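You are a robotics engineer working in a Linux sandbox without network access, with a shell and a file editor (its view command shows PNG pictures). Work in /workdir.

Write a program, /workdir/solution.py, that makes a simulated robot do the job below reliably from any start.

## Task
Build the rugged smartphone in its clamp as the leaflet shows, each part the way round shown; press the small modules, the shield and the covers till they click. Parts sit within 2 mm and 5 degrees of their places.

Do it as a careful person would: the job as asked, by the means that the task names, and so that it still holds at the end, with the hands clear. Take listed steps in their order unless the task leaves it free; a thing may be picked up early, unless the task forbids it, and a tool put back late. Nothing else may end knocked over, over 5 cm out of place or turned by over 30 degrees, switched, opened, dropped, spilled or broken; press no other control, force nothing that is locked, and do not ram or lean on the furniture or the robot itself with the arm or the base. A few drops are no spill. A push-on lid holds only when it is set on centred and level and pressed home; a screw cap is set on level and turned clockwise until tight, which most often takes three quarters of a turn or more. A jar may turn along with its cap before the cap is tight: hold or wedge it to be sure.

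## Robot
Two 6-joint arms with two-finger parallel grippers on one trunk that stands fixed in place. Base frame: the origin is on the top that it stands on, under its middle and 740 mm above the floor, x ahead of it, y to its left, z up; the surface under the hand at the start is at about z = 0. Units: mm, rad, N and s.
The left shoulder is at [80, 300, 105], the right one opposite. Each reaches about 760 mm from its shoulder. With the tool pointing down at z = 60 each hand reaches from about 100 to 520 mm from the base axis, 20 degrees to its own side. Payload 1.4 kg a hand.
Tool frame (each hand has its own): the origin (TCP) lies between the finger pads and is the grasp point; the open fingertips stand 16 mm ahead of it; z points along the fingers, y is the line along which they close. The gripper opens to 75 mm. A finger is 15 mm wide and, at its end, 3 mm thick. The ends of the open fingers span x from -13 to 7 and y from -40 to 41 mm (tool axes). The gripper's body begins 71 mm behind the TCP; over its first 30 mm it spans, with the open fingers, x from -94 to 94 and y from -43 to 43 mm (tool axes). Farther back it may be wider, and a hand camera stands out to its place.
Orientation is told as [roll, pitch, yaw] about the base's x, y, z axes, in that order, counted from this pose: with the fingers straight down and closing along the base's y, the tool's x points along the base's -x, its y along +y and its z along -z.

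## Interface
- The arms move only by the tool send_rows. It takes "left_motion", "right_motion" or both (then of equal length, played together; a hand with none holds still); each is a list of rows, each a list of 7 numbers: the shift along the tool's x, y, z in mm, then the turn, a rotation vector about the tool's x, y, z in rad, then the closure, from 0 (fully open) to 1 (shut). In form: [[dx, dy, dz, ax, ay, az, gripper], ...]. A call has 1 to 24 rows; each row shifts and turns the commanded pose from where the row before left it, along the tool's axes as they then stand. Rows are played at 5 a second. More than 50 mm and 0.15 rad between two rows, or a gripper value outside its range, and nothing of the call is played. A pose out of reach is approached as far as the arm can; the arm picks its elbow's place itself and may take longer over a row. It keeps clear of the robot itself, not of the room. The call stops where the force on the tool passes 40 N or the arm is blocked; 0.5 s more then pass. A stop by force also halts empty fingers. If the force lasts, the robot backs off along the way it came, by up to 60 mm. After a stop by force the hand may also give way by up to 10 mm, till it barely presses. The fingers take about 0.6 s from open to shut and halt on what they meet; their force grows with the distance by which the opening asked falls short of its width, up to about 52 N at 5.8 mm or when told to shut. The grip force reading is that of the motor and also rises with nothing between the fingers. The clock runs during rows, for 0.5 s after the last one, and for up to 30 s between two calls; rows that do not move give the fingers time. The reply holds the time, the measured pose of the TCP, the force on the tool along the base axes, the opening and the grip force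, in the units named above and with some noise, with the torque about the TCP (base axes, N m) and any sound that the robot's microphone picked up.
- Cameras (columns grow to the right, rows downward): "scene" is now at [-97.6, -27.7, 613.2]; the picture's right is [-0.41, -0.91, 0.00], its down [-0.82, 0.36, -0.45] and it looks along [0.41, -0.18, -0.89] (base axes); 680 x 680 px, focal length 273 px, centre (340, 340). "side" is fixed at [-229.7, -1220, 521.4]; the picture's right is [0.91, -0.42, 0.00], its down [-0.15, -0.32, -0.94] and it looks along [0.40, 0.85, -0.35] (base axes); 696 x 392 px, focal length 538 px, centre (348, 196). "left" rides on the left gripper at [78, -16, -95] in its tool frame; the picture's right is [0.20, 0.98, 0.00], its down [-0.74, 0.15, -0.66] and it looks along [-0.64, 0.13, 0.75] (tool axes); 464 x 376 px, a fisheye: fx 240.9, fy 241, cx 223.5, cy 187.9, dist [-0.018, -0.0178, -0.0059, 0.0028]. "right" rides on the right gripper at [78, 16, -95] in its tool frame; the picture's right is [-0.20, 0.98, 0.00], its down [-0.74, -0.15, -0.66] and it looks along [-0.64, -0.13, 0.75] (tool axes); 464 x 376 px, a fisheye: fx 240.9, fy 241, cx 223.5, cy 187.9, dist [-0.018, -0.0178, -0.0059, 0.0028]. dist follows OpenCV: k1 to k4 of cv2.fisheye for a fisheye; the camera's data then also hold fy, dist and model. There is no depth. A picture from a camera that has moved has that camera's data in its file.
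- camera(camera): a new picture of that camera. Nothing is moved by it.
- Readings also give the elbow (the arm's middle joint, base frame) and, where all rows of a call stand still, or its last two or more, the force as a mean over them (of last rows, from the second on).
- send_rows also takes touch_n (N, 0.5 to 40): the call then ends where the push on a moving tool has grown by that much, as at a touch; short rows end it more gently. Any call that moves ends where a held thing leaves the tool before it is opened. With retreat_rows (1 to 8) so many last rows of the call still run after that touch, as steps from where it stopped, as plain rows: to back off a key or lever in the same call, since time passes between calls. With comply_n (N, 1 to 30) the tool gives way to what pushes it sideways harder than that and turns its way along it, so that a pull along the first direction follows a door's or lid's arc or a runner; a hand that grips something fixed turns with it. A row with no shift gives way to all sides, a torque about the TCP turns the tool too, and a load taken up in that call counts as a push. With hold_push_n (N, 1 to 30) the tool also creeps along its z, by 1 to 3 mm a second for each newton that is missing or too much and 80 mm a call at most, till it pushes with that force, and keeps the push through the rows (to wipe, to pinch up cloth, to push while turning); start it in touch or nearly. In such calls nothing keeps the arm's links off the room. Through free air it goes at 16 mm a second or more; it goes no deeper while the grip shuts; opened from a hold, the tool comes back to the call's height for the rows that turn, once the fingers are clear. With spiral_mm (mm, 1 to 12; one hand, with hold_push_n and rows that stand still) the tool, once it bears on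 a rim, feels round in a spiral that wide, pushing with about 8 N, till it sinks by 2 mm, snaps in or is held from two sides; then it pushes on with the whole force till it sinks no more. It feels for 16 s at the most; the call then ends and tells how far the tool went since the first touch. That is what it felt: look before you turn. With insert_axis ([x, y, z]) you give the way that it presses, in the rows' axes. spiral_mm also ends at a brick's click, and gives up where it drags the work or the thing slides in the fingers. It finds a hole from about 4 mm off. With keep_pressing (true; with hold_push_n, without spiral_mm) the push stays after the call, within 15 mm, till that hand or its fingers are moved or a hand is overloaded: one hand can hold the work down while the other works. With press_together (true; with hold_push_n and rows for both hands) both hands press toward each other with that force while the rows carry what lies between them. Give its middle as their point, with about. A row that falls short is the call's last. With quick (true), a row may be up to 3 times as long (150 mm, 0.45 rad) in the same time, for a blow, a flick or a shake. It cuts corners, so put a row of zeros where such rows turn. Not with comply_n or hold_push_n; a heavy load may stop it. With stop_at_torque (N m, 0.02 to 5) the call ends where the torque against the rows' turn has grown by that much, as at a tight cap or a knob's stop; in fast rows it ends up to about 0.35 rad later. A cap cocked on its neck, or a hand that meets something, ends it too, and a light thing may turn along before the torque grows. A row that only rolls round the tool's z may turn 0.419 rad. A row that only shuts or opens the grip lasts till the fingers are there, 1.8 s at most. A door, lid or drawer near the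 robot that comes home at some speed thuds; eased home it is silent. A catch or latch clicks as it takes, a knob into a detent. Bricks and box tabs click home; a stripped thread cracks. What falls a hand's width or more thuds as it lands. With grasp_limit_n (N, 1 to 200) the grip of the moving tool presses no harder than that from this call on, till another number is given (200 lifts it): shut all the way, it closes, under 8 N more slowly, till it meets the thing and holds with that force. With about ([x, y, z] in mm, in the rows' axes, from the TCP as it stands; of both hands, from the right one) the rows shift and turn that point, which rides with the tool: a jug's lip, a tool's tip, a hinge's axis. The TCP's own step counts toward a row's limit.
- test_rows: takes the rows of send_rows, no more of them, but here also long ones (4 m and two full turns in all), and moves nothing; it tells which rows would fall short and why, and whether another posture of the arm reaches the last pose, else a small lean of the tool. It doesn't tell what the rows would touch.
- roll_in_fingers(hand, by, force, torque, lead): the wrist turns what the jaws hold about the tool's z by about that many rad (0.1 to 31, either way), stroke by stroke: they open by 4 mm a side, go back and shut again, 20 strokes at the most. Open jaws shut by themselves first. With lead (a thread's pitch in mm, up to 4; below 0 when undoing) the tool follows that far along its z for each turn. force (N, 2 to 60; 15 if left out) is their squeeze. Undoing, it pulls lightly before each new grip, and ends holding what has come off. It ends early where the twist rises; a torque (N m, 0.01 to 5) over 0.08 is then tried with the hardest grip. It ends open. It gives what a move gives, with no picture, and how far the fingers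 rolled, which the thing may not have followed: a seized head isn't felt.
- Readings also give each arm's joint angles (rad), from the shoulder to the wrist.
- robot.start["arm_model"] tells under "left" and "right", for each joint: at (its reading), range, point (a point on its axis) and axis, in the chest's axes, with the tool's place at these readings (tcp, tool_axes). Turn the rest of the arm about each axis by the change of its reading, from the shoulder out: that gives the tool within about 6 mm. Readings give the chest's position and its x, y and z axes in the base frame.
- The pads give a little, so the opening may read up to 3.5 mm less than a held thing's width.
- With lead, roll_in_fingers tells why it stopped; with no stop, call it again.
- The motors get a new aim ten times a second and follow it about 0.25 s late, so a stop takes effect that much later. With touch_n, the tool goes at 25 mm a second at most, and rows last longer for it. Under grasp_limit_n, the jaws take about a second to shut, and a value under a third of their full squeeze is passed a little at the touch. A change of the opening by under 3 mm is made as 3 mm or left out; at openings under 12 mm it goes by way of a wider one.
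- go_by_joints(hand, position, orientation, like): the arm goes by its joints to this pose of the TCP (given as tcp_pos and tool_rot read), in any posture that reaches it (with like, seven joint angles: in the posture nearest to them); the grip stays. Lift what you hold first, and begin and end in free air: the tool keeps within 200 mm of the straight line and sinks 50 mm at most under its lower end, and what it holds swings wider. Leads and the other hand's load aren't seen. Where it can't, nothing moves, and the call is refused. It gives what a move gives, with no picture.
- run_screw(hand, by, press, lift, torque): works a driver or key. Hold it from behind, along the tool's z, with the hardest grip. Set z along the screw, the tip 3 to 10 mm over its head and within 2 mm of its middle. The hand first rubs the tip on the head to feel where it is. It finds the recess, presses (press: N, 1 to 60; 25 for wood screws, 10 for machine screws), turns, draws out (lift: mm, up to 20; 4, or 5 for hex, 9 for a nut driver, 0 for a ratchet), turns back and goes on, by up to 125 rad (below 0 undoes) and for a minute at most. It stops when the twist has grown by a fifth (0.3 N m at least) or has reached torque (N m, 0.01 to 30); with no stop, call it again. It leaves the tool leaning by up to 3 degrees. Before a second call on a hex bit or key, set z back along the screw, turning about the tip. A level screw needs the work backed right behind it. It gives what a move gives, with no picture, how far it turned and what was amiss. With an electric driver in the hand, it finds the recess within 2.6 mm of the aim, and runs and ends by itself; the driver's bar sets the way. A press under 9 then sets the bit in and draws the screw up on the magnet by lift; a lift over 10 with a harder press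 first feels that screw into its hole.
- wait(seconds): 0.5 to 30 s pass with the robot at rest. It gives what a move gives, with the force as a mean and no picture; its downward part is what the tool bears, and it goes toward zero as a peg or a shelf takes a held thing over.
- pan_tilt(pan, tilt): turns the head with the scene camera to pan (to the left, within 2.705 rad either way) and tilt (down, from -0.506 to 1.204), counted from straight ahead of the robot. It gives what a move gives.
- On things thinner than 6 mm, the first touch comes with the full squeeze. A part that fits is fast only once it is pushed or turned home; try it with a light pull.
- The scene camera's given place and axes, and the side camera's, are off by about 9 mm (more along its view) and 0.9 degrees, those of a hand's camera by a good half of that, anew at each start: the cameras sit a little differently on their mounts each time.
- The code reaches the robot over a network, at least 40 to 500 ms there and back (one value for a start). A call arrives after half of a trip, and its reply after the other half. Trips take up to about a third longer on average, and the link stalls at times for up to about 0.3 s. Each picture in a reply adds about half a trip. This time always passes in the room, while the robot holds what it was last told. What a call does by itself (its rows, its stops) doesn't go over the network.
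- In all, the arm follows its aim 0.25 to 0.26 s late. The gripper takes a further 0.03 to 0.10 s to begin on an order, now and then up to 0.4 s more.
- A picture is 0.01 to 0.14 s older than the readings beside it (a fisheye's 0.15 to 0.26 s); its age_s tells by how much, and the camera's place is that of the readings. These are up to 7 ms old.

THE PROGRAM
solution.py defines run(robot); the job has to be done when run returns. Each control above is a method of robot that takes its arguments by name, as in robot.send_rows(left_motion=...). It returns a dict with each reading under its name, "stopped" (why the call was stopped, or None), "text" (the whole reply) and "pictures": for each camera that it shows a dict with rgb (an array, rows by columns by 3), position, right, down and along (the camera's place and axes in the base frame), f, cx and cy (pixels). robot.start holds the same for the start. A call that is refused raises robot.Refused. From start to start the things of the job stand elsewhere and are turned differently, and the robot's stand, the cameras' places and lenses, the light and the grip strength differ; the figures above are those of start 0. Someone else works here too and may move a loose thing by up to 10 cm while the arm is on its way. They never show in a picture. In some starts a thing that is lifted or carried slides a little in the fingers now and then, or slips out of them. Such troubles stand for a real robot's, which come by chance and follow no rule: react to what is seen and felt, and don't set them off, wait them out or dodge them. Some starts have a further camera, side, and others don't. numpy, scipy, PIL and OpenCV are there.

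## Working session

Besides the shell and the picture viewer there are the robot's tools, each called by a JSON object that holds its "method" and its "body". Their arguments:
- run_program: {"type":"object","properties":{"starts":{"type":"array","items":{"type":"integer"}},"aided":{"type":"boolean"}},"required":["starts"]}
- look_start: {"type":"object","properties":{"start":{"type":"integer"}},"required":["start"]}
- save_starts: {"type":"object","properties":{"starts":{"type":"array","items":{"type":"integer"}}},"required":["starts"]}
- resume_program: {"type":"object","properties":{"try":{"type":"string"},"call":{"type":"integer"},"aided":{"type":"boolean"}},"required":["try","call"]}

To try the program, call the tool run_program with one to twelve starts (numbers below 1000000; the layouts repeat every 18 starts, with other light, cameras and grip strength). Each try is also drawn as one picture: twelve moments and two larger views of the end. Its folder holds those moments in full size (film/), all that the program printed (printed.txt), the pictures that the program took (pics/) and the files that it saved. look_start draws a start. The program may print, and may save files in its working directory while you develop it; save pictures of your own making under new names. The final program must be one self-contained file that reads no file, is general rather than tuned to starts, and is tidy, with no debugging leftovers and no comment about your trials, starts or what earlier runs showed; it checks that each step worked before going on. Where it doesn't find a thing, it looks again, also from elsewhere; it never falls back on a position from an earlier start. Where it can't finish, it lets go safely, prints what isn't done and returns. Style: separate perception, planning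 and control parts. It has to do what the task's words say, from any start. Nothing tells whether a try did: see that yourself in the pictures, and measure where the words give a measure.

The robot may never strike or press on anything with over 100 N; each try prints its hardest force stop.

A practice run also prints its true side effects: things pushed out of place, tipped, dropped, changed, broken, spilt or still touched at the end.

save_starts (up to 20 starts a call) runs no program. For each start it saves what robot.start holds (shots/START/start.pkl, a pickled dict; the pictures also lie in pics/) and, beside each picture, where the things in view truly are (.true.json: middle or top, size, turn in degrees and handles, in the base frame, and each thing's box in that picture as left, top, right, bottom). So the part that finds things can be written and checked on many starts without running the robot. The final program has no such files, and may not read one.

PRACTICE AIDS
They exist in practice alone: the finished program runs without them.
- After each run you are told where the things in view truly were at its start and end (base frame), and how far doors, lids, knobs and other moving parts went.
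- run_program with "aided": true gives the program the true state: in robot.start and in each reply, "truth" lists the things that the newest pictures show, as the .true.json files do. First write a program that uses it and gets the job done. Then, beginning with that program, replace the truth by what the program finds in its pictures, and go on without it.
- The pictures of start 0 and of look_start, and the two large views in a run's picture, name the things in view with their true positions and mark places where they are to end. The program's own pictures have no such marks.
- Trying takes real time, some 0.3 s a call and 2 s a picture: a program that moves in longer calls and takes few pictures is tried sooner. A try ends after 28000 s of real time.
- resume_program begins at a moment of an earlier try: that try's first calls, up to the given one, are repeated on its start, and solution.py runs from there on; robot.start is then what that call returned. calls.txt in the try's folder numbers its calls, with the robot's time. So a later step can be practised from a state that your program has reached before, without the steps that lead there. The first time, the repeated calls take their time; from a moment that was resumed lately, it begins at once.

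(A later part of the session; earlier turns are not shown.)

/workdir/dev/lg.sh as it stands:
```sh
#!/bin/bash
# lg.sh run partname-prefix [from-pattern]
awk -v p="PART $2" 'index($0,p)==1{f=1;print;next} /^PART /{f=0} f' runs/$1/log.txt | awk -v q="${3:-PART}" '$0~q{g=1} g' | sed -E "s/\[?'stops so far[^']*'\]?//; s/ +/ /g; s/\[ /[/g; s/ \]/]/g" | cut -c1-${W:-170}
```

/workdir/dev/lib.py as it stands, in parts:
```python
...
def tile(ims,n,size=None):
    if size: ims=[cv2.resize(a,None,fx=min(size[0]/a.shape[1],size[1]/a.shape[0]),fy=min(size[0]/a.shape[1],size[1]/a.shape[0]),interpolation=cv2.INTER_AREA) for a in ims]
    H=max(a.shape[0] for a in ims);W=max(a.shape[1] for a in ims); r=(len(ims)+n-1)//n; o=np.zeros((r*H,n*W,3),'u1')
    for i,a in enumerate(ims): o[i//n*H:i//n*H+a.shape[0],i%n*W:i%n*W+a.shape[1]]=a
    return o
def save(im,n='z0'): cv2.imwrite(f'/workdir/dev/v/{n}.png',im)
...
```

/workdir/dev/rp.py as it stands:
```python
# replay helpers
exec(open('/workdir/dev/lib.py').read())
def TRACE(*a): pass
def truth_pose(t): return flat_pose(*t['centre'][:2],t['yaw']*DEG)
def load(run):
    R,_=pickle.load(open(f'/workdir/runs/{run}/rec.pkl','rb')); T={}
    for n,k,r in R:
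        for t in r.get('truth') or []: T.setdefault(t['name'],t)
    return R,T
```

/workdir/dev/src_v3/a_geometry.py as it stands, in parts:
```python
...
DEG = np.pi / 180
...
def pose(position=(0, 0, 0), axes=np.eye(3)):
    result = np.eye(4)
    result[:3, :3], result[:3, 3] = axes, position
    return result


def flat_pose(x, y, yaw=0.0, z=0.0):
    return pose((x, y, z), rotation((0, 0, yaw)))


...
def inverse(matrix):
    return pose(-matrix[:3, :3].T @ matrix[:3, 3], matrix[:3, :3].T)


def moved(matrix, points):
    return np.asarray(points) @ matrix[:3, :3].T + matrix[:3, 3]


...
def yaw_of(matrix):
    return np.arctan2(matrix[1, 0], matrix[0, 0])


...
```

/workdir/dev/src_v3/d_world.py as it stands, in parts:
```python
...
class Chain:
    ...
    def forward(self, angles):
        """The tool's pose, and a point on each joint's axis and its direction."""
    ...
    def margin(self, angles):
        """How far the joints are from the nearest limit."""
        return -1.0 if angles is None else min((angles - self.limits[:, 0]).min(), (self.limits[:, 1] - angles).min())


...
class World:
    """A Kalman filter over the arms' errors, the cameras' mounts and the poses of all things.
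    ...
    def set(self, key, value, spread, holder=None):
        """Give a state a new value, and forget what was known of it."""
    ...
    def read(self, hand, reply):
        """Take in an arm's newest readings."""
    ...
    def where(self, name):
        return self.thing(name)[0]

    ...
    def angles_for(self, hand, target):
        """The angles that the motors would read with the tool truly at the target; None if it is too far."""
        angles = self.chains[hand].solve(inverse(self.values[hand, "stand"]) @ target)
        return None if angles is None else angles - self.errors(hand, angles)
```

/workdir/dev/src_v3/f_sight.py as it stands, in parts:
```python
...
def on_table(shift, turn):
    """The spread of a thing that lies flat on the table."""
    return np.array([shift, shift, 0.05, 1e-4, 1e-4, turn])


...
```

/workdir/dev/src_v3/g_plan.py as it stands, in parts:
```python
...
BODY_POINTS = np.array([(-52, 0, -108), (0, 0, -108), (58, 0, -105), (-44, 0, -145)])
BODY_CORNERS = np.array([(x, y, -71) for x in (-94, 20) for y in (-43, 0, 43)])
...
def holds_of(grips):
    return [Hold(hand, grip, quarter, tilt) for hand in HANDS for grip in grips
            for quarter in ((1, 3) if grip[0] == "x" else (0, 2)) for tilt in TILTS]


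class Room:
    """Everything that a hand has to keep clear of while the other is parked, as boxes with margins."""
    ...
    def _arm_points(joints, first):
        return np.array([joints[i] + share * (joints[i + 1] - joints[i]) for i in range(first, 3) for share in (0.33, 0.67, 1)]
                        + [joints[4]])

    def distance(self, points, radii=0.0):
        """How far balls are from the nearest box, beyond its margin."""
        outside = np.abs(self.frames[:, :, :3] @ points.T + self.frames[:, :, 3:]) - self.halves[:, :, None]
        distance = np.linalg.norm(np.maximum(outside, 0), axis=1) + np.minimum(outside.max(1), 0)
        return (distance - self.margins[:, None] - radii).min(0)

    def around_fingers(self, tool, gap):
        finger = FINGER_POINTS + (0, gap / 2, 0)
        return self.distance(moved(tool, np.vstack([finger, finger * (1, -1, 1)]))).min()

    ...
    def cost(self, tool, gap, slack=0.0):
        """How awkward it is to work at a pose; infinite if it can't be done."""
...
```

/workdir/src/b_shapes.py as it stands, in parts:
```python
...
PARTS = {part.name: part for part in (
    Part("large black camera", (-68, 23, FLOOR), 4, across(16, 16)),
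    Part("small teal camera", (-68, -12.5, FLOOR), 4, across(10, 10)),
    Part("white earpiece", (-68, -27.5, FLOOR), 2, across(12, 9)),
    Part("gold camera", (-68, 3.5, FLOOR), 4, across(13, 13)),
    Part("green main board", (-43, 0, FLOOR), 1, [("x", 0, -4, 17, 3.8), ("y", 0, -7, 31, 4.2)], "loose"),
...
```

View /workdir/dev/v/z0.png

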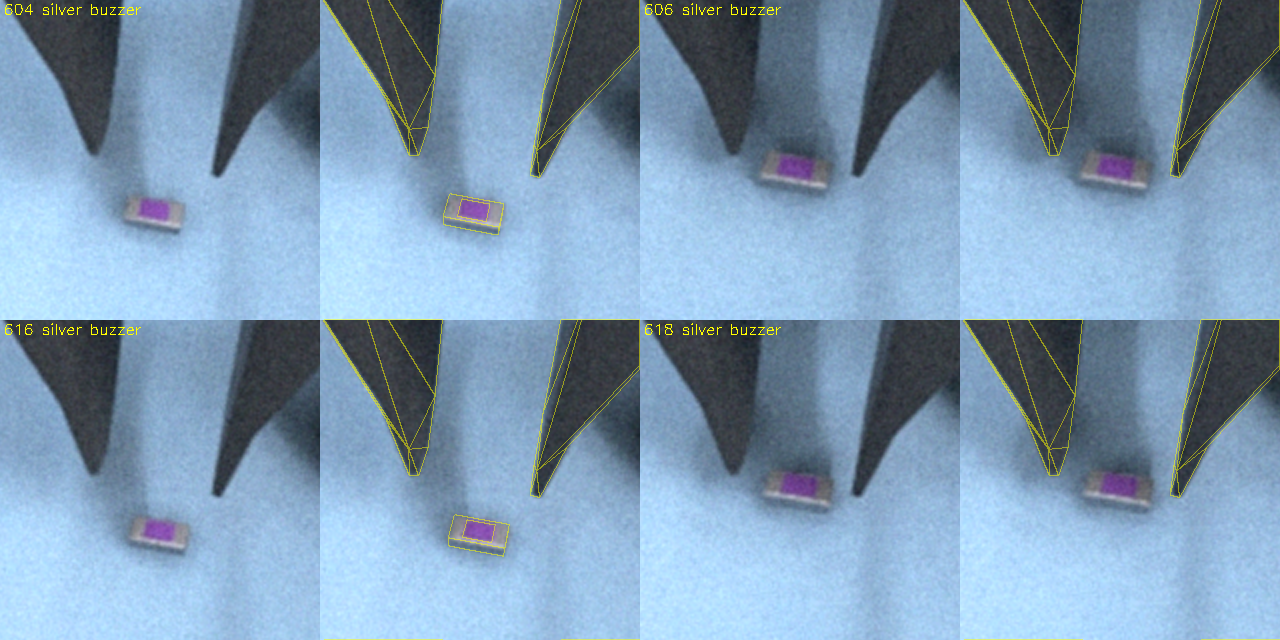

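```bash
cd /workdir && cat src/c_vision.py
```

```text
# ======================================================================================
# Perception: cameras, ray casting of the shapes, and fitting a shape to a picture
# ======================================================================================


class Picture:
    """One picture with its lens model and the camera pose that came with it."""

    def __init__(self, data, camera=None):
        self.camera = camera
        self.rgb = np.asarray(data["rgb"], np.float32)
        self.focal = np.array([data["f"], data.get("fy", data["f"])])
        self.centre = np.array([data["cx"], data["cy"]])
        self.dist = np.asarray(data["dist"]) if data.get("model") == "fisheye" else None
        self.pose = pose(data["position"], orthonormal(np.stack([data["right"], data["down"], data["along"]], 1)))
        self.size = np.array(self.rgb.shape[1::-1])
        colours = self.rgb[::4, ::4].reshape(-1, 3)
        red, _, blue = ((colours + 1) / (colours[:, 1:2] + 1)).T
        bluish = (red > 0.6) & (red < 0.95) & (blue > red * 1.18) & (blue < 1.45) & (colours[:, 1] > 50)
        self.table_colour = np.median(colours[bluish], 0) if bluish.sum() > 50 else TABLE.copy()

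    def _stretch(self, angle):
        k, square = self.dist, angle * angle
        return 1 + square * (k[0] + square * (k[1] + square * (k[2] + square * k[3])))

    def project(self, points):
        """Pixels of points given in the camera's frame."""
        if self.dist is None:
            return self.centre + self.focal * points[..., :2] / np.maximum(points[..., 2:], 1e-3)
        radius = np.hypot(points[..., :1], points[..., 1:2]) + 1e-9
        angle = np.minimum(np.arctan2(radius, points[..., 2:]), 1.4)
        return self.centre + self.focal * points[..., :2] * (angle * self._stretch(angle) / radius)

    def rays(self, pixels):
        """Unit directions of pixels in the camera's frame."""
        plane = (pixels - self.centre) / self.focal
        if self.dist is None:
            return unit(np.concatenate([plane, np.ones_like(plane[..., :1])], -1))
        radius = np.hypot(plane[..., :1], plane[..., 1:]) + 1e-9
        angle = radius
        for _ in range(6):
            angle = np.minimum(radius / self._stretch(angle), 1.4)
        return np.concatenate([plane * np.sin(angle) / radius, np.cos(angle)], -1)

    def inside(self, pixels, margin=1.0):
        result = np.all((pixels >= margin) & (pixels <= self.size - 1 - margin), -1)
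        if self.dist is not None:
            result &= np.linalg.norm((pixels - self.centre) / self.focal, axis=-1) < 0.97 - margin / self.focal[0]
        return result

    def sample(self, pixels):
        """Colours at a two-dimensional array of pixel positions."""
        return cv2.remap(self.rgb, pixels.astype(np.float32), None, cv2.INTER_CUBIC, borderMode=cv2.BORDER_REPLICATE)

    def foreign(self):
        """For each pixel, how much its colour differs from the table's around it. Soft shadows don't count."""
        colours, table = log_colours(cv2.GaussianBlur(self.rgb, (0, 0), 0.7)), log_colours(self.table_colour)
        alike = np.float32(np.linalg.norm((colours - table) * (0.3, 1, 1), axis=2) < 0.3)[::4, ::4, None]
        around = cv2.GaussianBlur(colours[::4, ::4] * alike, (0, 0), 6) + 0.02 * table
        difference = colours - cv2.resize(around / (cv2.GaussianBlur(alike, (0, 0), 6)[..., None] + 0.02), tuple(self.size))
        difference[..., 0] = np.maximum(-0.5 - difference[..., 0], 0) * 0.7
        return np.linalg.norm(difference, axis=2)

    def paint(self, colours):
        """The colours that surfaces are expected to have under this picture's light."""
        return np.minimum(colours * (self.table_colour / TABLE), 255).astype(np.float32)


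class Shape:
    """A rigid thing made of convex solids, each given as (corner points, colour, trust in its edges)."""

    def __init__(self, solids, outline_only=False):
        self.outline_only = outline_only
        planes, colours, edges, sides, trusts, self.spans, centres, radii = [], [], [], [], [], [], [], []
        for points, colour, trust in solids:
            hull, first = ConvexHull(points), len(planes)
            _, keep, face = np.unique(hull.equations.round(3) + 0.0, axis=0, return_index=True, return_inverse=True)
            face, decal = face.ravel(), np.ptp(points[:, 2]) < 0.25
            for plane in hull.equations[keep]:
                planes.append(plane)
                colours.append(np.array(colour, float) * (1.0 if decal else 0.68 + 0.32 * abs(plane[2])))
            for a, triangle in enumerate(hull.simplices if trust else ()):
                for corner, b in enumerate(hull.neighbors[a]):
                    ends = points[np.delete(triangle, corner)]
                    if a < b and face[a] != face[b] and not (decal and ends[:, 2].min() < points[:, 2].max()):
                        edges.append(ends)
                        sides.append((first + face[a], first + face[b]))
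                        trusts.append(trust)
            self.spans.append((first, len(planes)))
            centres.append(0.5 * (points.min(0) + points.max(0)))
            radii.append(np.linalg.norm(points - centres[-1], axis=1).max())
        self.planes, self.colours = np.array(planes), np.array(colours)
        self.edges, self.sides = np.array(edges).reshape(-1, 2, 3), np.array(sides, int).reshape(-1, 2)
        self.centres, self.radii, self.trust = np.array(centres), np.array(radii), np.array(trusts)
        self.corners = np.concatenate([solid[0] for solid in solids])

    def cast(self, placement, rays):
        """Index of the face that each ray from the camera meets first (or -1), and one over its distance."""
        eye = inverse(placement)[:3, 3]
        local = np.ascontiguousarray((rays @ placement[:3, :3]).T, np.float32)
        height = self.planes[:, :3] @ eye + self.planes[:, 3]
        scaled = (-self.planes[:, :3] / np.where(np.abs(height) < 1e-6, 1e-6, height)[:, None]).astype(np.float32)
        distance = np.linalg.norm(self.centres - eye, axis=1)
        cone = np.where(distance > self.radii, np.sqrt(np.maximum(1 - (self.radii / distance) ** 2, 0)), -1)
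        near = unit(self.centres - eye).astype(np.float32) @ local > cone[:, None] - 1e-5
        faces, nearness = np.full(len(rays), -1), np.zeros(len(rays), np.float32)
        for solid in np.flatnonzero(near.any(1)):
            first, last = self.spans[solid]
            front = height[first:last] > 0
            if not front.any():
                continue
            index = np.flatnonzero(near[solid])
            reach = scaled[first:last] @ local[:, index]
            entry = reach[front]
            closest = entry.min(0)
            hit = (closest > reach[~front].max(0)) & (closest > nearness[index])
            faces[index[hit]] = first + np.flatnonzero(front)[entry[:, hit].argmin(0)]
            nearness[index[hit]] = closest[hit]
        return faces, nearness


def cast(bodies, rays):
    """Face labels of rays through bodies [(shape, pose in the camera's frame)] and each label's colour.

    Label 0 is the table, then follow the faces of the bodies in their order."""
    flat = rays.reshape(-1, 3)
    labels, nearest, colours = np.zeros(len(flat), int), np.zeros(len(flat), np.float32), [TABLE[None]]
    for shape, placement in bodies:
        faces, nearness = shape.cast(placement, flat)
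        closer = nearness > nearest
        labels[closer], nearest[closer] = faces[closer] + sum(map(len, colours)), nearness[closer]
        colours.append(shape.colours)
    return labels.reshape(rays.shape[:-1]), np.concatenate(colours)


def hidden(bodies, points):
    """Which points in the camera's frame have one of the bodies before them."""
    flat = points.reshape(-1, 3)
    nearest = np.max([shape.cast(placement, unit(flat))[1] for shape, placement in bodies] + [np.zeros(len(flat))], 0)
    return (nearest * (np.linalg.norm(flat, axis=1) - 1.5) > 1).reshape(points.shape[:-1])


STEP = 0.5
PROFILE = (np.arange(20) - 9.5) * STEP
BLUR = np.exp(-0.5 * ((PROFILE[3:-3, None] - PROFILE) / 0.85) ** 2).astype(np.float32)
BLUR /= BLUR.sum(1, keepdims=True)
OPPONENT = np.array([[0.58, 0.58, 0.58], [1.0, -1.0, 0.0], [0.58, 0.58, -1.15]], np.float32)


class Edges:
    """Short colour profiles across the visible edges of a shape, as predicted and as found in a picture."""

    def __init__(self, picture, shape, placement, others, limit=600):
        self.picture = picture
        eye = inverse(placement)[:3, 3]
        facing = (shape.planes[:, :3] @ eye + shape.planes[:, 3] > 0)[shape.sides].any(1)
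        ends, sides = shape.edges[facing], shape.sides[facing]
        length = np.linalg.norm(np.diff(picture.project(moved(placement, ends)), axis=1)[:, 0], axis=1)
        counts = np.round(length / max(1.2, length.sum() / (1.6 * limit)) + 0.2).astype(int)
        edge = np.repeat(np.arange(len(ends)), counts)
        along = (np.arange(len(edge)) - np.repeat(np.cumsum(counts) - counts, counts) + 0.5) / counts[edge]
        direction = ends[edge, 1] - ends[edge, 0]
        points = ends[edge, 0] + along[:, None] * direction
        pixels = picture.project(moved(placement, points))
        tangents = unit(picture.project(moved(placement, points + 0.05 * unit(direction))) - pixels)
        normals = tangents[:, ::-1] * (1, -1)
        bodies = [(shape, placement)] + list(others)
        beside, _ = cast(bodies, picture.rays(pixels[:, None] + normals[:, None] * PROFILE[9:11, None]))
        seen = (beside[:, :, None] == sides[edge][:, None] + 1).any((1, 2)) & (beside[:, 0] != beside[:, 1])
        seen &= picture.inside(pixels, 4) & (beside <= len(shape.planes)).any(1)
        if shape.outline_only:
            seen &= ((beside == 0) | (beside > len(shape.planes))).any(1)
        self.points, self.pixels, self.normals = points[seen], pixels[seen], normals[seen]
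        self.trust = shape.trust[facing][edge][seen]
        self.spacing = float(np.mean(length[edge] / counts[edge])) if len(edge) else 1.0
        self.labels, colours = cast(bodies, picture.rays(self._across(PROFILE)))
        self.nominal = picture.paint(colours)
        self.colours = self.nominal.copy()

    def _across(self, offsets):
        return self.pixels[:, None] + self.normals[:, None] * offsets[:, None]

    def observed(self, margin):
        """The picture's profiles, longer than the predicted ones by a margin of steps at each end."""
        places = self._across((np.arange(len(BLUR) + 2 * margin) - (len(BLUR) - 1) / 2 - margin) * STEP)
        tangents = self.normals[:, None, ::-1] * (1, -1) * min(0.4 * self.spacing, 1.5)
        return (self.picture.sample(places - tangents) + self.picture.sample(places + tangents)) / 2

    def predicted(self):
        return BLUR @ self.colours[self.labels]

    def adapt_colours(self):
        """Let each face take the colour that it has in the picture; faces that hardly show keep their own."""
        labels, count = self.labels.ravel(), len(self.colours)
        weight = np.bincount(labels, np.tile(BLUR.sum(0), len(self.labels)), count)[:, None]
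        observed = self.observed(0)
        for _ in range(8):
            error = (BLUR.T @ (observed - self.predicted())).reshape(-1, 3)
            pull = np.stack([np.bincount(labels, error[:, channel], count) for channel in range(3)], 1)
            self.colours += (1.3 * (pull + 0.5 * (self.nominal - self.colours)) / (weight + 1)).astype(np.float32)
            np.clip(self.colours, 0, 255, out=self.colours)

    def match(self, reach):
        """Shifts along the normals, how well each profile matches at each shift (up to 1), and its contrast."""
        margin = int(np.ceil(reach / STEP))
        window = np.hanning(len(BLUR) + 1)[1:-1, None].astype(np.float32) ** 0.5
        wanted = np.diff(self.predicted() @ OPPONENT.T, axis=1) * window
        found = np.diff(self.observed(margin) @ OPPONENT.T, axis=1)
        found = np.lib.stride_tricks.sliding_window_view(found, len(window), 1) * window[:, 0]
        contrast = np.sqrt((wanted ** 2).sum((1, 2)))
        energy = np.sqrt((found ** 2).sum((2, 3)) + 16 + 0.04 * contrast[:, None] ** 2)
        score = np.einsum("nkc,nsck->ns", wanted, found) / energy / (contrast[:, None] + 1e-3)
        return np.arange(-margin, margin + 1) * STEP, score, contrast

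    def jacobian(self, placement):
        """How far each edge point moves along its normal for a twist of the shape in its own frame."""
        gradient = np.stack([((self.picture.project(moved(placement, self.points + 0.01 * axis)) - self.pixels)
                              * self.normals).sum(1) / 0.01 for axis in np.eye(3)], 1)
        return np.concatenate([gradient, np.cross(self.points, gradient)], 1)


class Fit:
    """A shape's pose in the camera's frame, refined from a guess with the given spread (a twist's covariance).

    information and pull are the picture's own normal equations for a twist from the pose found; support is the
    share of the shape's visible edges that were found where they belong."""

    def __init__(self, picture, shape, guess, spread, others=(), reaches=(4, 2, 1.5), limit=600):
        prior = np.linalg.inv(np.diag(np.square(spread)) if np.ndim(spread) == 1 else spread)
        self.pose, self.support, self.count, self.play = guess, 0.0, 0, np.zeros(6)
        self.information, self.pull = np.zeros((6, 6)), np.zeros(6)
        for reach in reaches:
            edges = Edges(picture, shape, self.pose, others, limit)
            if len(edges.points) < 12:
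                self.support = 0.0
                return
            if reach <= 2:
                edges.adapt_colours()
            step = self._solve(edges, reach, prior, to_twist(inverse(guess) @ self.pose))
            self.pose, self.count = self.pose @ from_twist(step), len(edges.points)

    def _solve(self, edges, reach, prior, offset):
        shifts, score, contrast = edges.match(reach + 1)
        jacobian = edges.jacobian(self.pose)
        strength = edges.trust * contrast ** 2 / (contrast ** 2 + 12.0 ** 2)
        left, middle, right = score[:, :-2], score[:, 1:-1], score[:, 2:]
        peaks = (middle >= left) & (middle > right) & (middle > 0.3)
        places = shifts[1:-1] + STEP * np.where(peaks, 0.5 * (left - right) / np.minimum(left + right - 2 * middle, -1e-6), 0)
        quality = np.where(peaks, middle ** 4, 0)
        trust = strength * min(edges.spacing, 4.0) / 1.2 ** 2
        step = np.zeros(6)
        for width in np.r_[np.geomspace(max(0.7 * reach, 0.5), 0.5, 8), 0.5, 0.5]:
            share = quality * np.exp(-0.5 * ((places - (jacobian @ step)[:, None]) / width) ** 2)
            total = share.sum(1)
            target = (share * places).sum(1) / (total + 1e-9)
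            belief = total / (total + 0.15)
            self.information = jacobian.T @ (jacobian * (trust * belief)[:, None])
            pull = jacobian.T @ (trust * belief * target)
            step = np.linalg.solve(self.information + prior, pull - prior @ offset)
        self.pull = pull - self.information @ step
        self.support = float((strength * belief).sum() / (strength.sum() + 1e-9))
        return step


def log_colours(rgb):
    """Brightness and two colour differences, on a scale on which a change of the light only adds a constant."""
    return np.log(np.maximum(rgb, 0).astype(np.float32) + 12) @ (OPPONENT.T * np.float32([0.8, 1.5, 1.5]))


def detail(image, valid, width):
    """What is left of a picture once its slow changes are taken out; zero where it is not valid."""
    weight = valid.astype(np.float32)[..., None]
    slow = cv2.GaussianBlur(image * weight, (0, 0), width) / (cv2.GaussianBlur(weight, (0, 0), width)[..., None] + 1e-3)
    return (image - slow) * weight


def grid(half_width, half_depth, cell, height):
    x, y = np.meshgrid(*(np.arange(-round(half / cell), round(half / cell) + 1) * cell for half in (half_width, half_depth)))
    return np.stack([x, y, np.full_like(x, height)], -1)


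def search(picture, shape, guess, radius, turns, cell, height, others=()):
    """Slide and turn a shape in its own plane, around a guess in the camera's frame.

    Gives (likeness, pose) for each turn, the best first."""
    half = np.max([np.abs(shape.corners @ rotation((0, 0, turn)).T).max(0) for turn in turns], 0)[:2] + 3 * cell
    margin = int(np.ceil(radius / cell))
    points = moved(guess, grid(*(half + margin * cell), cell, height))
    pixels = picture.project(points)
    valid = picture.inside(pixels) & ~hidden(others, points)
    width = max(2.5, 0.12 * half.min() / cell + 1)
    image = detail(cv2.GaussianBlur(log_colours(picture.sample(pixels)), (0, 0), 0.6), valid, width)
    rays = unit(points[margin:points.shape[0] - margin, margin:points.shape[1] - margin])
    found = []
    for turn in turns:
        labels, colours = cast([(shape, guess @ flat_pose(0, 0, turn))], rays)
        model = cv2.GaussianBlur(log_colours(picture.paint(colours))[labels], (0, 0), 0.8)
        cover = cv2.dilate(np.float32(labels > 0), np.ones((5, 5)))
        model = detail(model, np.ones_like(cover), width) * cover[..., None]
        power = (model ** 2).sum(2)
        likeness = cv2.matchTemplate(image, model, cv2.TM_CCORR) / np.sqrt(
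            (np.maximum(cv2.matchTemplate((image ** 2).sum(2), cover, cv2.TM_CCORR), 0) + 0.05 * power.sum())
            * (np.maximum(cv2.matchTemplate(np.float32(valid), power, cv2.TM_CCORR), 0) + 0.1 * power.sum()) + 1e-9)
        row, column = np.unravel_index(likeness.argmax(), likeness.shape)
        found.append((float(likeness[row, column]), guess @ flat_pose((column - margin) * cell, (row - margin) * cell, turn)))
    return sorted(found, key=lambda item: -item[0])
```

```bash
cd /workdir && cat dev/lib.py | head -40; cat dev/vb.py; python - <<'EOF'
exec(open('/workdir/dev/lib.py').read())
R,V=pickle.load(open('/workdir/runs/020_start52/rec.pkl','rb'))
ims=[]
for i in (598,603,605):
    ims.append(np.asarray(R[i][2]['pictures']['right']['rgb']))
print(R[599][2]['text'][:700]); print([t for t in R[605][2]['truth'] if 'batt' in t['name']])
save(tile(ims,3))
EOF
```

```text
import pickle,sys,os,time,glob
for f in sorted(glob.glob('/workdir/src/[a-y]_*.py')): exec(compile(open(f).read(),f,'exec'))
np.set_printoptions(precision=2,suppress=True,linewidth=200)
def render(pic,bodies,box,S=3,colours=None):
    x0,y0,x1,y1=box
    u,v=np.meshgrid(x0-0.5+(np.arange((x1-x0)*S)+0.5)/S,y0-0.5+(np.arange((y1-y0)*S)+0.5)/S)
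    px=np.stack([u,v],-1); lab,col=cast(bodies,pic.rays(px))
    return lab,(pic.paint(col) if colours is None else colours),pic.sample(px)
def bbox(pic,shape,T,m=6):
    uv=pic.project(moved(T,shape.corners)); a=np.maximum(uv.min(0)-m,0).astype(int); b=np.minimum(uv.max(0)+m,pic.size).astype(int); return (*a,*b)
def overlay(pic,bodies,box,S=3,gain=1.3,flip=True):
    lab,col,real=render(pic,bodies,box,S)
    e=(lab!=np.roll(lab,1,0))|(lab!=np.roll(lab,1,1)); o=np.clip(real*gain,0,255); o2=o.copy(); o2[e]=0.5*o2[e]+0.5*np.array([255,255,0])
    f=(lambda a:a[::-1,::-1,::-1].astype('u1')) if flip else (lambda a:a[...,::-1].astype('u1'))
    return f(o),f(o2),f(np.clip(col[lab]*gain,0,255))
def tile(ims,n,size=None):
    if size: ims=[cv2.resize(a,None,fx=min(size[0]/a.shape[1],size[1]/a.shape[0]),fy=min(size[0]/a.shape[1],size[1]/a.shape[0]),interpolation=cv2.INTER_AREA) for a in ims]
    H=max(a.shape[0] for a in ims);W=max(a.shape[1] for a in ims); r=(len(ims)+n-1)//n; o=np.zeros((r*H,n*W,3),'u1')
    for i,a in enumerate(ims): o[i//n*H:i//n*H+a.shape[0],i%n*W:i%n*W+a.shape[1]]=a
    return o
def save(im,n='z0'): cv2.imwrite(f'/workdir/dev/v/{n}.png',im)
def scatter(x,y,xl,yl,title='',size=(210,190),col=None):
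    im=np.full((size[1],size[0],3),255,'u1'); X=lambda v:((np.clip(v,*xl)-xl[0])/(xl[1]-xl[0])*(size[0]-3)+1).astype(int); Y=lambda v:((yl[1]-np.clip(v,*yl))/(yl[1]-yl[0])*(size[1]-3)+1).astype(int)
    im[:,X(np.array(0.))]=200; im[Y(np.array(0.))]=200; im[[0,-1]]=0; im[:,[0,-1]]=0
    for i,(a,b) in enumerate(zip(X(np.asarray(x)),Y(np.asarray(y)))): im[b:b+2,a:a+2]=(200,60,0) if col is None else col[i]
    cv2.putText(im,title,(3,12),0,0.4,(0,0,0)); return im
# vb.py run half S idx ... : larger crops with the model drawn over (overlay only)
exec(open('/workdir/dev/lib.py').read())
R,V=pickle.load(open(f'/workdir/runs/{sys.argv[1]}/rec.pkl','rb')); half=int(sys.argv[2]); S=int(sys.argv[3]); want=[int(a) for a in sys.argv[4:]]; ims=[]
for idx,h,tag,gaps,E,Wd in V:
    if idx not in want: continue
    p=Picture(R[idx][2]['pictures'][h],h); B=[(Shape(finger_solids(gaps[h]),True) if n in HANDS else SHAPES[n],E[n][0]) for n in E if n in SHAPES or n==h]
    c=p.project(moved(E[h][0],TIP)).astype(int); o=overlay(p,B,(c[0]-half,c[1]-half*2//3,c[0]+half,c[1]+half*2//3),S,1.8)[:2]; o=[a.copy() for a in o]; cv2.putText(o[0],f'{idx} {tag}',(3,14),0,0.5,(0,255,255)); ims+=o
save(tile(ims,2))
t: 912.5
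left_tcp_pos: [272.3, 442.0, 135.6]
left_tool_rot: [0.016, -0.021, 0.531]
left_contact_force: [-0.1, 0.6, -0.1]
left_torque: [-0.02, -0.02, 0.0]
left_finger_gap: 43.8
left_grip_force: 0.1
left_joint angles: [-0.572, 0.084, 0.0, 1.693, 1.344, 1.587, -0.042]
left_elbow: [95.1, 323.1, 367.9]
right_tcp_pos: [377.7, -55.1, 51.5]
right_tool_rot: [-0.021, 0.017, 0.045]
right_contact_force: [5.6, 3.1, 0.9]
right_torque: [0.04, 0.13, 0.02]
right_finger_gap: 23.4
right_grip_force: 0.0
right_joint angles: [0.602, 0.71, 0.0, 1.157, 1.3, 1.58, 0.557]
right_elbow: [218.0, -191.0, 305.0]
right joints allow a turn about the tool's z of: [1.396, -2.618]
chest position: [-0.2, 0.1, 105.1]
chest axes:
[{'name': 'silver battery', 'centre': [375.0, -53.0, 23.0], 'size': [54.0, 64.0, 9.0], 'yaw': -90.0, 'tilt': 0, 'foot_top_z': [18.0, 27.0]}, {'name': 'orange battery door', 'centre': [372.0, -450.0, 7.0], 'size': [58.0, 78.0, 14.0], 'yaw': 148.0, 'tilt': 0, 'foot_top_z': [0.0, 14.0]}]
```

View /workdir/dev/v/z0.png

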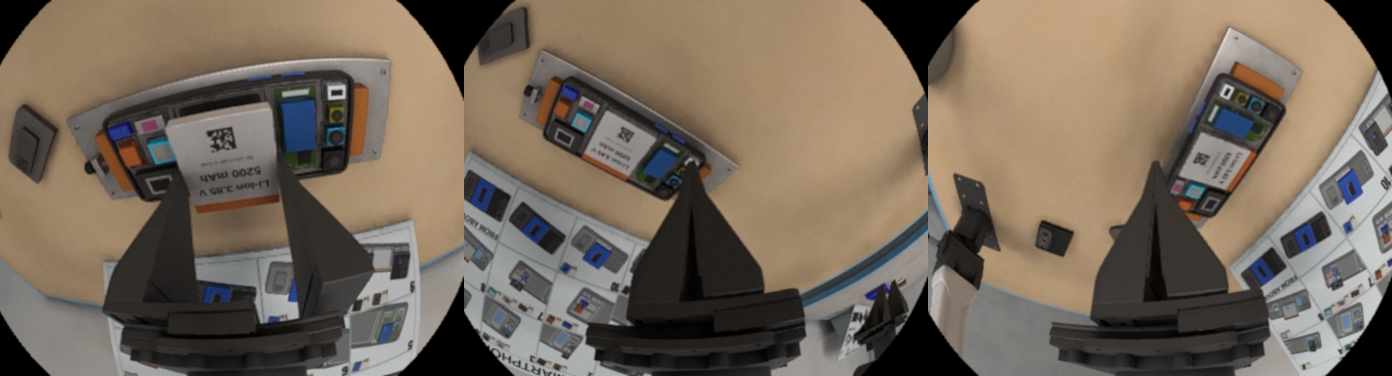

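```bash
cd /workdir && ls runs | wc -l; for f in runs/01[5-9]*/log.txt runs/020*/log.txt; do n=$(grep -c "slipped" $f); if [ $n -gt 0 ]; then echo "== $f"; grep -B3 "SETBACK.*slipped" $f | grep -E "^  [lr] |SETBACK" | sed -E 's/ +/ /g' | cut -c1-135; grep -A60 "SETBACK.*slipped" $f | grep -m2 found; fi; done 2>/dev/null | head -70
```

```text
57
== runs/016_start9/log.txt
 r t563.4 n6 [3.86 13.72 2.57] tip [374.47 -55.62 28.58] F (-4.30 -2.80 -1.10) gap 0.00 STOP the held thing left the tool; the commande
 r t564.3 n1 [0.51 -0.9 -14.64] tip [373.86 -55.5 39.97] F (-2.10 -1.30 -0.30) gap 0.00 
SETBACK the green main board slipped out of the fingers
== runs/018_start39/log.txt
 l t457.2 n2 [1.89 -1.05 -20.99] tip [513.29 324.16 23.03] F (2.10 0.10 0.60) gap 0.00 STOP the held thing left the tool; the commanded
 l t459.3 n1 [1.18 -0.49 -15.16] tip [512.65 323.47 35.67] F (-5.80 -0.90 -1.80) gap 0.00 
SETBACK the green main board slipped out of the fingers
found green main board 0.51 [506.03 323.16] False TRUE [514.0, 317.0] yaw 97.0 tilt 0 z [0.0, 7.0]
== runs/020_start41/log.txt
 l t323.8 n1 [0.84 -0.45 -19.45] tip [283.16 371.35 23.8] F (2.40 1.20 -0.10) gap 0.00 STOP the held thing left the tool; the commanded
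 l t325.4 n1 [0.9 -0.41 -15.03] tip [282.13 370.32 36.38] F (-1.00 0.20 -1.00) gap 0.00 
SETBACK the green main board slipped out of the fingers
 l t351.6 n2 [1.68 -0.53 -20.11] tip [283.8 370.67 22.99] F (2.90 0.40 0.20) gap 0.20 STOP the held thing left the tool; the commanded 
 l t353.2 n1 [0.92 -0.36 -14.87] tip [282.71 369.59 35.75] F (0.30 -0.30 -1.70) gap 0.20 
SETBACK the green main board slipped out of the fingers
found green main board 0.57 [277.91 369.43] False TRUE [282.0, 366.0] yaw 103.0 tilt 0 z [0.0, 7.0]
found green main board 0.55 [277.06 369.02] False TRUE [282.0, 366.0] yaw 103.0 tilt 0 z [0.0, 7.0]
== runs/020_start50/log.txt
 l t550.8 n2 [-0.64 0.26 -20.34] tip [237.64 215.64 23.14] F (-2.40 -0.10 -1.10) gap 15.50 STOP the held thing left the tool; the comma
 l t552.4 n1 [-0.2 0.72 -14.8] tip [236.38 215.88 36.28] F (2.30 -1.00 -0.70) gap 0.00 
SETBACK the copper shield slipped out of the fingers
found copper shield 0.69 [237.91 213.83] False TRUE [241.0, 221.0] yaw -123.0 tilt 0 z [0.0, 6.0]
== runs/020_start52/log.txt
 r t912.5 n1 [0.12 -0.37 9.64] tip [376.59 -47.57 33.93] F (5.60 3.10 0.90) gap 23.40 STOP the held thing left the tool; the commanded 
 r t914.1 n1 [-0.07 -0.41 -14.72] tip [377.97 -47.36 48.59] F (-3.30 -0.40 -0.50) gap 0.00 
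SETBACK the silver battery slipped out of the fingers
```

```bash
cd /workdir && dev/lg.sh 020_start41 green | grep -E "MOVE|grip|gap (0|1|2|3)|touch|slipped" | cut -c1-120 | grep -B2 -A2 -E "^grip|MOVE" | head -40; dev/lg.sh 018_start39 green | grep -E "MOVE|grip"; dev/lg.sh 020_start50 copper | grep -E "MOVE|grip"; python - <<'EOF'
import pickle
R,V=pickle.load(open('/workdir/runs/020_start41/rec.pkl','rb'))
for i,(n,k,r) in enumerate(R):
    if r.get('stopped') and 'left the tool' in r['stopped']: print(i,r['stopped'],r.get('heard'),[ (R[j][2]['left_grip_force'],R[j][2]['left_finger_gap']) for j in range(i-3,i+1) if 'left_grip_force' in R[j][2]])
EOF
```

```text
MOVE green main board (left y 0) 0.00 place
 l t320.4 n1 [0. 0. 0.] tip [284.29 372.76 4.57] F (0.00 -0.30 -0.50) gap 30.00 
grip green main board [0.79 -0.15 0.25] -1.00
 l t323.8 n1 [0.84 -0.45 -19.45] tip [283.16 371.35 23.8] F (2.40 1.20 -0.10) gap 0.00 STOP the held thing left the tool
 l t325.4 n1 [0.9 -0.41 -15.03] tip [282.13 370.32 36.38] F (-1.00 0.20 -1.00) gap 0.00 
SETBACK the green main board slipped out of the fingers
 l t329.3 n16 [25.14 22.73 -70.58] tip [235.04 383.08 111.14] F (1.30 1.10 1.00) gap 0.00 
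MOVE green main board (left y 0) 0.00 place
 l t348.3 n1 [0. 0. 0.] tip [284.49 371.26 4.14] F (-0.10 0.00 0.40) gap 30.00 
grip green main board [0.83 -0.13 0.08] -1.00
 l t351.6 n2 [1.68 -0.53 -20.11] tip [283.8 370.67 22.99] F (2.90 0.40 0.20) gap 0.20 STOP the held thing left the tool;
 l t353.2 n1 [0.92 -0.36 -14.87] tip [282.71 369.59 35.75] F (0.30 -0.30 -1.70) gap 0.20 
SETBACK the green main board slipped out of the fingers
 l t357.1 n16 [25.2 22.94 -71.84] tip [231.85 381.63 110.46] F (0.80 1.30 1.30) gap 0.20 
MOVE green main board (left y 0) 0.00 place
 l t376.6 n1 [0. 0. 0.] tip [284.24 370.55 4.54] F (-3.30 -1.80 -0.90) gap 30.00 
grip green main board [-0.44 -0.22 0.34] -1.00
 l t379.8 n2 [2.09 -0.64 -20.26] tip [282.68 369.51 23.06] F (-1.50 -0.80 -1.30) gap 30.00 
 l t386.9 n24 [85.65 -85.58 -34.07] tip [300.93 246.57 61.07] F (-3.90 0.90 -1.20) gap 30.00 
MOVE green main board (left y 0) 0.00 place
grip green main board [0.09 -0.11 0.14] -1.10
MOVE green main board (left y 0) 0.00 place
grip green main board [0.64 -0.27 0.27] -1.10
MOVE copper shield (left y 0) 0.00 place
grip copper shield [-0.19 -0.09 1.71] -1.50
MOVE copper shield (left y 0) 0.00 place
grip copper shield [0.71 -0.13 0.36] -1.20
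201 stopped in row 1 (left hand): the held thing left the tool; the commanded pose is now the measured one None [(0.1, 43.0), (30.9, 30.0), (5.1, 0.0)]
221 stopped in row 2 (left hand): the held thing left the tool; the commanded pose is now the measured one None [(0.0, 42.5), (32.2, 30.0), (0.0, 0.2)]
```

```bash
cd /workdir && cat dev/t7.py | cut -c1-220; ls shots | head -50 | tr '\n' ' '; python - <<'EOF'
import pickle
for s in (43,49):
    R,V=pickle.load(open(f'/workdir/runs/020_start{s}/rec.pkl','rb'))
    T=[r['text'] for n,k,r in R if n=='test_rows' and 'meet' in r['text']]
    for t in T[:1]+T[-2:]: print(s,t[:420].replace('\n',' | '))
m=R[0][2]['arm_model']['right']
print(m)
EOF
```

```text
exec(open('/workdir/dev/rp.py').read()); import json
def NOTE(*a): pass
def world_of(s):
    st=pickle.load(open(f'/workdir/shots/{s}/start.pkl','rb')); T={}
    for f in glob.glob(f'/workdir/shots/{s}/pics/*.true.json'):
        for t in json.load(open(f))['things']: T[t['name']]=t
    if glob.glob(f'/workdir/runs/014_start{s+18}'): T=load(f'014_start{s+18}')[1]
    w=World(st); L=T['leaflet']; w.leaflet=flat_pose(*L['centre'][:2],(L['yaw']+90)*DEG)@pose((-96,0,0)); sp=Picture(st['pictures']['scene']); P=find_phone(sp,sp.pose)[1]
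    w.set('phone',shifted(P,(w.leaflet-find_leaflet([(sp,sp.pose)],P))[:3,3]),on_table(12,0.04))
    for n,t in T.items():
        if n in PARTS: w.set(n,truth_pose(t),on_table(1,.01))
    return w,T
if __name__=='__main__':
  for s in map(int,sys.argv[1:]) if sys.argv[1:] else range(18):
    w,T=world_of(s); pl=Planner(w); o=''; t0=time.time()
    for n,p in PARTS.items():
        x=''
        for k in range(4):
            if n not in T: x='?'; break
            m=pl.next_move(p)
            if not m: x+='NONE'; break
            if m.spot is None: x+='%s%d'%(m.hold.hand[0],round(m.hold.tilt*10)); break
            x+=m.hold.hand[0]+('>' if m.part is p else '!'); w.set(m.part.name,m.spot,on_table(1,.01)); pl.setbacks[n,'detour']+=1
        o+='%-6s'%x; w.set(n,p.places[0],on_table(1,.01),'phone')
    print('%2d'%s,w.where('phone')[:2,3].round(),o,'%.0fs'%(time.time()-t0))
0 1 10 11 12 13 14 15 16 17 2 3 4 5 6 7 8 9 43 right hand would fall short: row 10 (row 10: the arm would meet the robot's body; short by 40.0 mm and 0.0 rad; no clear posture reaches the last pose from here; it does with the tool turned by [0.0, 0.244, -0.087] rad about the base axes)
43 right hand would fall short: row 10 (row 10: the arm would meet the robot's body; short by 40.0 mm and 0.0 rad; no clear posture reaches the last pose from here; it does with the tool turned by [0.0, 0.244, -0.087] rad about the base axes)
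49 right hand would fall short: row 7, 8, 9 (row 7: the arm would meet the robot's body; short by 4.0 mm and 0.0 rad; no clear posture reaches the last pose from here)
49 right hand would fall short: row 8, 9 (row 8: the arm would meet the robot's body; short by 6.0 mm and 0.0 rad; no clear posture reaches the last pose from here)
49 left hand would fall short: row 12, 14 (row 12: the arm would meet the robot's body; short by 6.0 mm and 0.017 rad; no clear posture reaches the last pose from here)
{'at': [0.00628, 0.46077, 0.0, 1.27269, 1.44443, 1.56696, 0.00593], 'range': [[-2.58309, 3.01942], [-1.53589, 2.05949], [0.0, 0.0], [0.03491, 3.05433], [-1.53589, 1.53589], [0.03491, 3.10669], [-2.05949, 2.05949]], 'point': [[60.0, -300.0, -40.9], [80.0, -299.8, 0.0], [80.0, -299.8, 0.0], [197.4, -299.1, 236.5], [448.8, -297.5, 256.1], [485.6, -297.3, 180.7], [444.9, -297.4, 146.8]], 'axis': [[0.0, 0.0, 1.0], [-0.0063, 1.0, 0.0], [0.0, 0.0, 0.0], [-0.0063, 1.0, 0.0], [-0.0063, 1.0, 0.0], [-0.9993, -0.0063, 0.0362], [-0.0362, 0.0037, -0.9993]], 'slides': [False, False, False, False, False, False, False], 'tcp': [396.2, -297.0, 17.5], 'tool_axes': [[-0.9993, -0.0004, 0.0362], [-0.0003, 1.0, 0.0037], [-0.0362, 0.0037, -0.9993]]}
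```

```bash
cd /workdir && cat > dev/wo.py <<'EOF'
exec(open('/workdir/dev/lib.py').read())
def NOTE(*a): pass
def world_at(run,k=-1,truth=True):
    R,V=pickle.load(open(f'/workdir/runs/{run}/rec.pkl','rb')); w=World(R[0][2]); T={}
    for n,_,r in R[:V[k][0]+1]:
        for t in r.get('truth') or []: T[t['name']]=t
    L=T['leaflet']; w.leaflet=flat_pose(*L['centre'][:2],(L['yaw']+90)*DEG)@pose((-96,0,0))
    W=V[k][5]; P=W['phone']; w.set('phone',P,on_table(1,.01))
    for n,p in W.items():
        if n in PARTS:
            if p[2,3]>10: w.set(n,inverse(P)@p,on_table(1,.01),'phone')
            else: w.set(n,flat_pose(*T[n]['centre'][:2],T[n]['yaw']*DEG) if truth and n in T and PARTS[n].turns>1 else p,on_table(1,.01))
    return w,T,R
EOF
cat > /tmp/t.py <<'EOF'
exec(open('/workdir/dev/wo.py').read())
for run in ('020_start43','020_start29'):
    w,T,R=world_at(run); part=PARTS['red headphone jack']; lying=w.where(part.name); print(run,lying[:2,3],yaw_of(lying)/DEG)
    for hold in holds_of(part.grips):
        room=Room(w,hold.hand,part.name); tool=lying@hold.tool; a=w.angles_for(hold.hand,tool)
        if a is None: continue
        m=room.chain.margin(a)
        if m>0.0:
            J=room.chain.forward(a)[1]; balls=np.vstack([moved(tool,BODY_POINTS),room._arm_points(J,2)[1:]]); up=J[1]+np.linspace(0,.6,4)[:,None]*(J[2]-J[1])
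            print(hold.side,hold.tilt,'m%.2f'%m,'own %.0f'%(np.linalg.norm(balls[:4,None]-up,axis=2).min()-80),'balls %.0f'%room.distance(balls,42).min(),'corn %.0f'%room.distance(moved(tool,BODY_CORNERS),5).min(),'fing %.0f'%room.around_fingers(tool,hold.width+6),'cost %.2f'%room.cost(tool,hold.width+6,1.5))
EOF
OMP_NUM_THREADS=1 python /tmp/t.py; ls runs/020_start43/film | head -20
```

```text
020_start43 [ 159. -327.] -45.0
('right', 'x', 1) 0.0 m0.44 own 1 balls -6 corn 12 fing 31 cost inf
('right', 'x', 1) -0.12 m0.40 own 1 balls -2 corn 4 fing 25 cost 0.32
('right', 'x', 1) -0.24 m0.38 own -4 balls -1 corn -3 fing 19 cost inf
('right', 'x', 1) -0.36 m0.36 own -8 balls -6 corn -9 fing 13 cost inf
('right', 'x', 1) -0.48 m0.35 own -10 balls -7 corn -7 fing 7 cost inf
('right', 'x', 1) -0.62 m0.25 own -9 balls -2 corn -1 fing 1 cost inf
('right', 'x', 1) 0.15 m0.49 own 2 balls -5 corn 21 fing 39 cost inf
('right', 'x', 1) 0.3 m0.48 own 6 balls 5 corn 30 fing 44 cost 0.45
('right', 'x', 1) 0.45 m0.44 own 9 balls 19 corn 15 fing 45 cost 0.76
('right', 'x', 3) 0.0 m0.35 own -7 balls -7 corn 20 fing 3 cost inf
('right', 'x', 3) -0.12 m0.19 own -4 balls -5 corn 12 fing 8 cost inf
('right', 'x', 3) 0.15 m0.33 own -7 balls -2 corn 28 fing -2 cost inf
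('right', 'x', 3) 0.3 m0.32 own -4 balls -5 corn 19 fing 3 cost inf
('right', 'x', 3) 0.45 m0.32 own -6 balls -7 corn 10 fing 1 cost inf
('right', 'y', 0) 0.0 m0.47 own -30 balls -22 corn 13 fing 35 cost inf
('right', 'y', 0) -0.12 m0.41 own -36 balls -32 corn 4 fing 27 cost inf
('right', 'y', 0) -0.24 m0.37 own -37 balls -41 corn -3 fing 21 cost inf
('right', 'y', 0) -0.36 m0.32 own -35 balls -40 corn -9 fing 15 cost inf
('right', 'y', 0) -0.48 m0.29 own -37 balls -33 corn -15 fing 10 cost inf
('right', 'y', 0) -0.62 m0.26 own -46 balls -32 corn -22 fing 4 cost inf
('right', 'y', 0) 0.15 m0.51 own -19 balls -9 corn 26 fing 45 cost inf
('right', 'y', 0) 0.3 m0.46 own -4 balls 5 corn 39 fing 47 cost inf
('right', 'y', 0) 0.45 m0.40 own 3 balls 19 corn 51 fing 47 cost 0.89
('right', 'y', 2) 0.15 m0.17 own -43 balls -33 corn -25 fing -1 cost inf
('right', 'y', 2) 0.3 m0.22 own -48 balls -44 corn -19 fing -6 cost inf
('right', 'y', 2) 0.45 m0.19 own -44 balls -36 corn -14 fing -10 cost inf
020_start29 [ 122. -213.] -14.0
('left', 'x', 3) -0.24 m0.31 own 212 balls -35 corn -17 fing 6 cost inf
('left', 'x', 3) -0.36 m0.61 own 230 balls -12 corn -4 fing 6 cost inf
('left', 'x', 3) -0.48 m0.84 own 245 balls 12 corn 9 fing 6 cost 0.88
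('left', 'x', 3) -0.62 m1.10 own 261 balls 32 corn 18 fing 6 cost 1.34
('left', 'y', 0) -0.36 m0.20 own 266 balls -30 corn 13 fing 9 cost inf
('left', 'y', 0) -0.48 m0.31 own 275 balls -25 corn 15 fing 7 cost inf
('left', 'y', 0) -0.62 m0.40 own 275 balls -19 corn 5 fing 6 cost inf
('left', 'y', 2) 0.0 m0.09 own 264 balls -25 corn 25 fing 7 cost inf
('left', 'y', 2) 0.15 m0.23 own 267 balls -19 corn 14 fing 5 cost inf
('left', 'y', 2) 0.3 m0.30 own 268 balls -10 corn 6 fing 2 cost inf
('left', 'y', 2) 0.45 m0.34 own 268 balls 4 corn 6 fing -0 cost 1.82
('right', 'x', 1) 0.0 m0.48 own -34 balls -33 corn 31 fing 5 cost inf
('right', 'x', 1) -0.12 m0.43 own -43 balls -36 corn 22 fing 5 cost inf
('right', 'x', 1) -0.24 m0.37 own -48 balls -39 corn 13 fing 5 cost inf
('right', 'x', 1) -0.36 m0.32 own -46 balls -42 corn 7 fing 5 cost inf
('right', 'x', 1) -0.48 m0.28 own -40 balls -45 corn -2 fing 2 cost inf
('right', 'x', 1) -0.62 m0.25 own -52 balls -47 corn -10 fing -5 cost inf
('right', 'x', 1) 0.15 m0.52 own -19 balls -23 corn 44 fing 6 cost inf
('right', 'x', 1) 0.3 m0.46 own -4 balls -5 corn 57 fing 6 cost inf
('right', 'x', 1) 0.45 m0.40 own 5 balls 14 corn 50 fing 6 cost 0.85
('right', 'x', 3) 0.3 m0.17 own -58 balls -41 corn -28 fing -6 cost inf
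('right', 'x', 3) 0.45 m0.16 own -55 balls -46 corn -21 fing -7 cost inf
('right', 'y', 0) 0.0 m0.43 own 11 balls 12 corn 6 fing 12 cost 0.09
('right', 'y', 0) -0.12 m0.41 own 7 balls 11 corn 8 fing 11 cost 0.15
('right', 'y', 0) -0.24 m0.39 own 3 balls 13 corn 11 fing 10 cost 0.38
('right', 'y', 0) -0.36 m0.38 own 2 balls 14 corn 13 fing 9 cost 0.67
('right', 'y', 0) -0.48 m0.37 own 2 balls 11 corn 15 fing 7 cost 1.00
('right', 'y', 0) -0.62 m0.13 own 4 balls 13 corn 17 fing 6 cost inf
('right', 'y', 0) 0.15 m0.48 own 11 balls 15 corn 7 fing 13 cost 0.18
('right', 'y', 0) 0.3 m0.48 own 13 balls 11 corn 16 fing 13 cost 0.36
('right', 'y', 0) 0.45 m0.45 own 15 balls 13 corn 28 fing 13 cost 0.74
('right', 'y', 2) 0.0 m0.37 own 3 balls 12 corn 25 fing 7 cost 0.13
('right', 'y', 2) -0.12 m0.33 own 4 balls 15 corn 22 fing 10 cost 0.19
('right', 'y', 2) -0.24 m0.11 own 7 balls 11 corn 19 fing 12 cost 0.37
('right', 'y', 2) 0.15 m0.36 own 6 balls 11 corn 14 fing 5 cost 0.20
('right', 'y', 2) 0.3 m0.35 own 5 balls 15 corn 6 fing 2 cost 0.53
('right', 'y', 2) 0.45 m0.37 own 5 balls 12 corn 6 fing -0 cost 1.53
00_0s.png
01_47s.png
02_90s.png
03_142s.png
04_239s.png
05_347s.png
06_561s.png
07_745s.png
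08_941s.png
09_1188s.png
10_1396s.png
11_1669s.png
```

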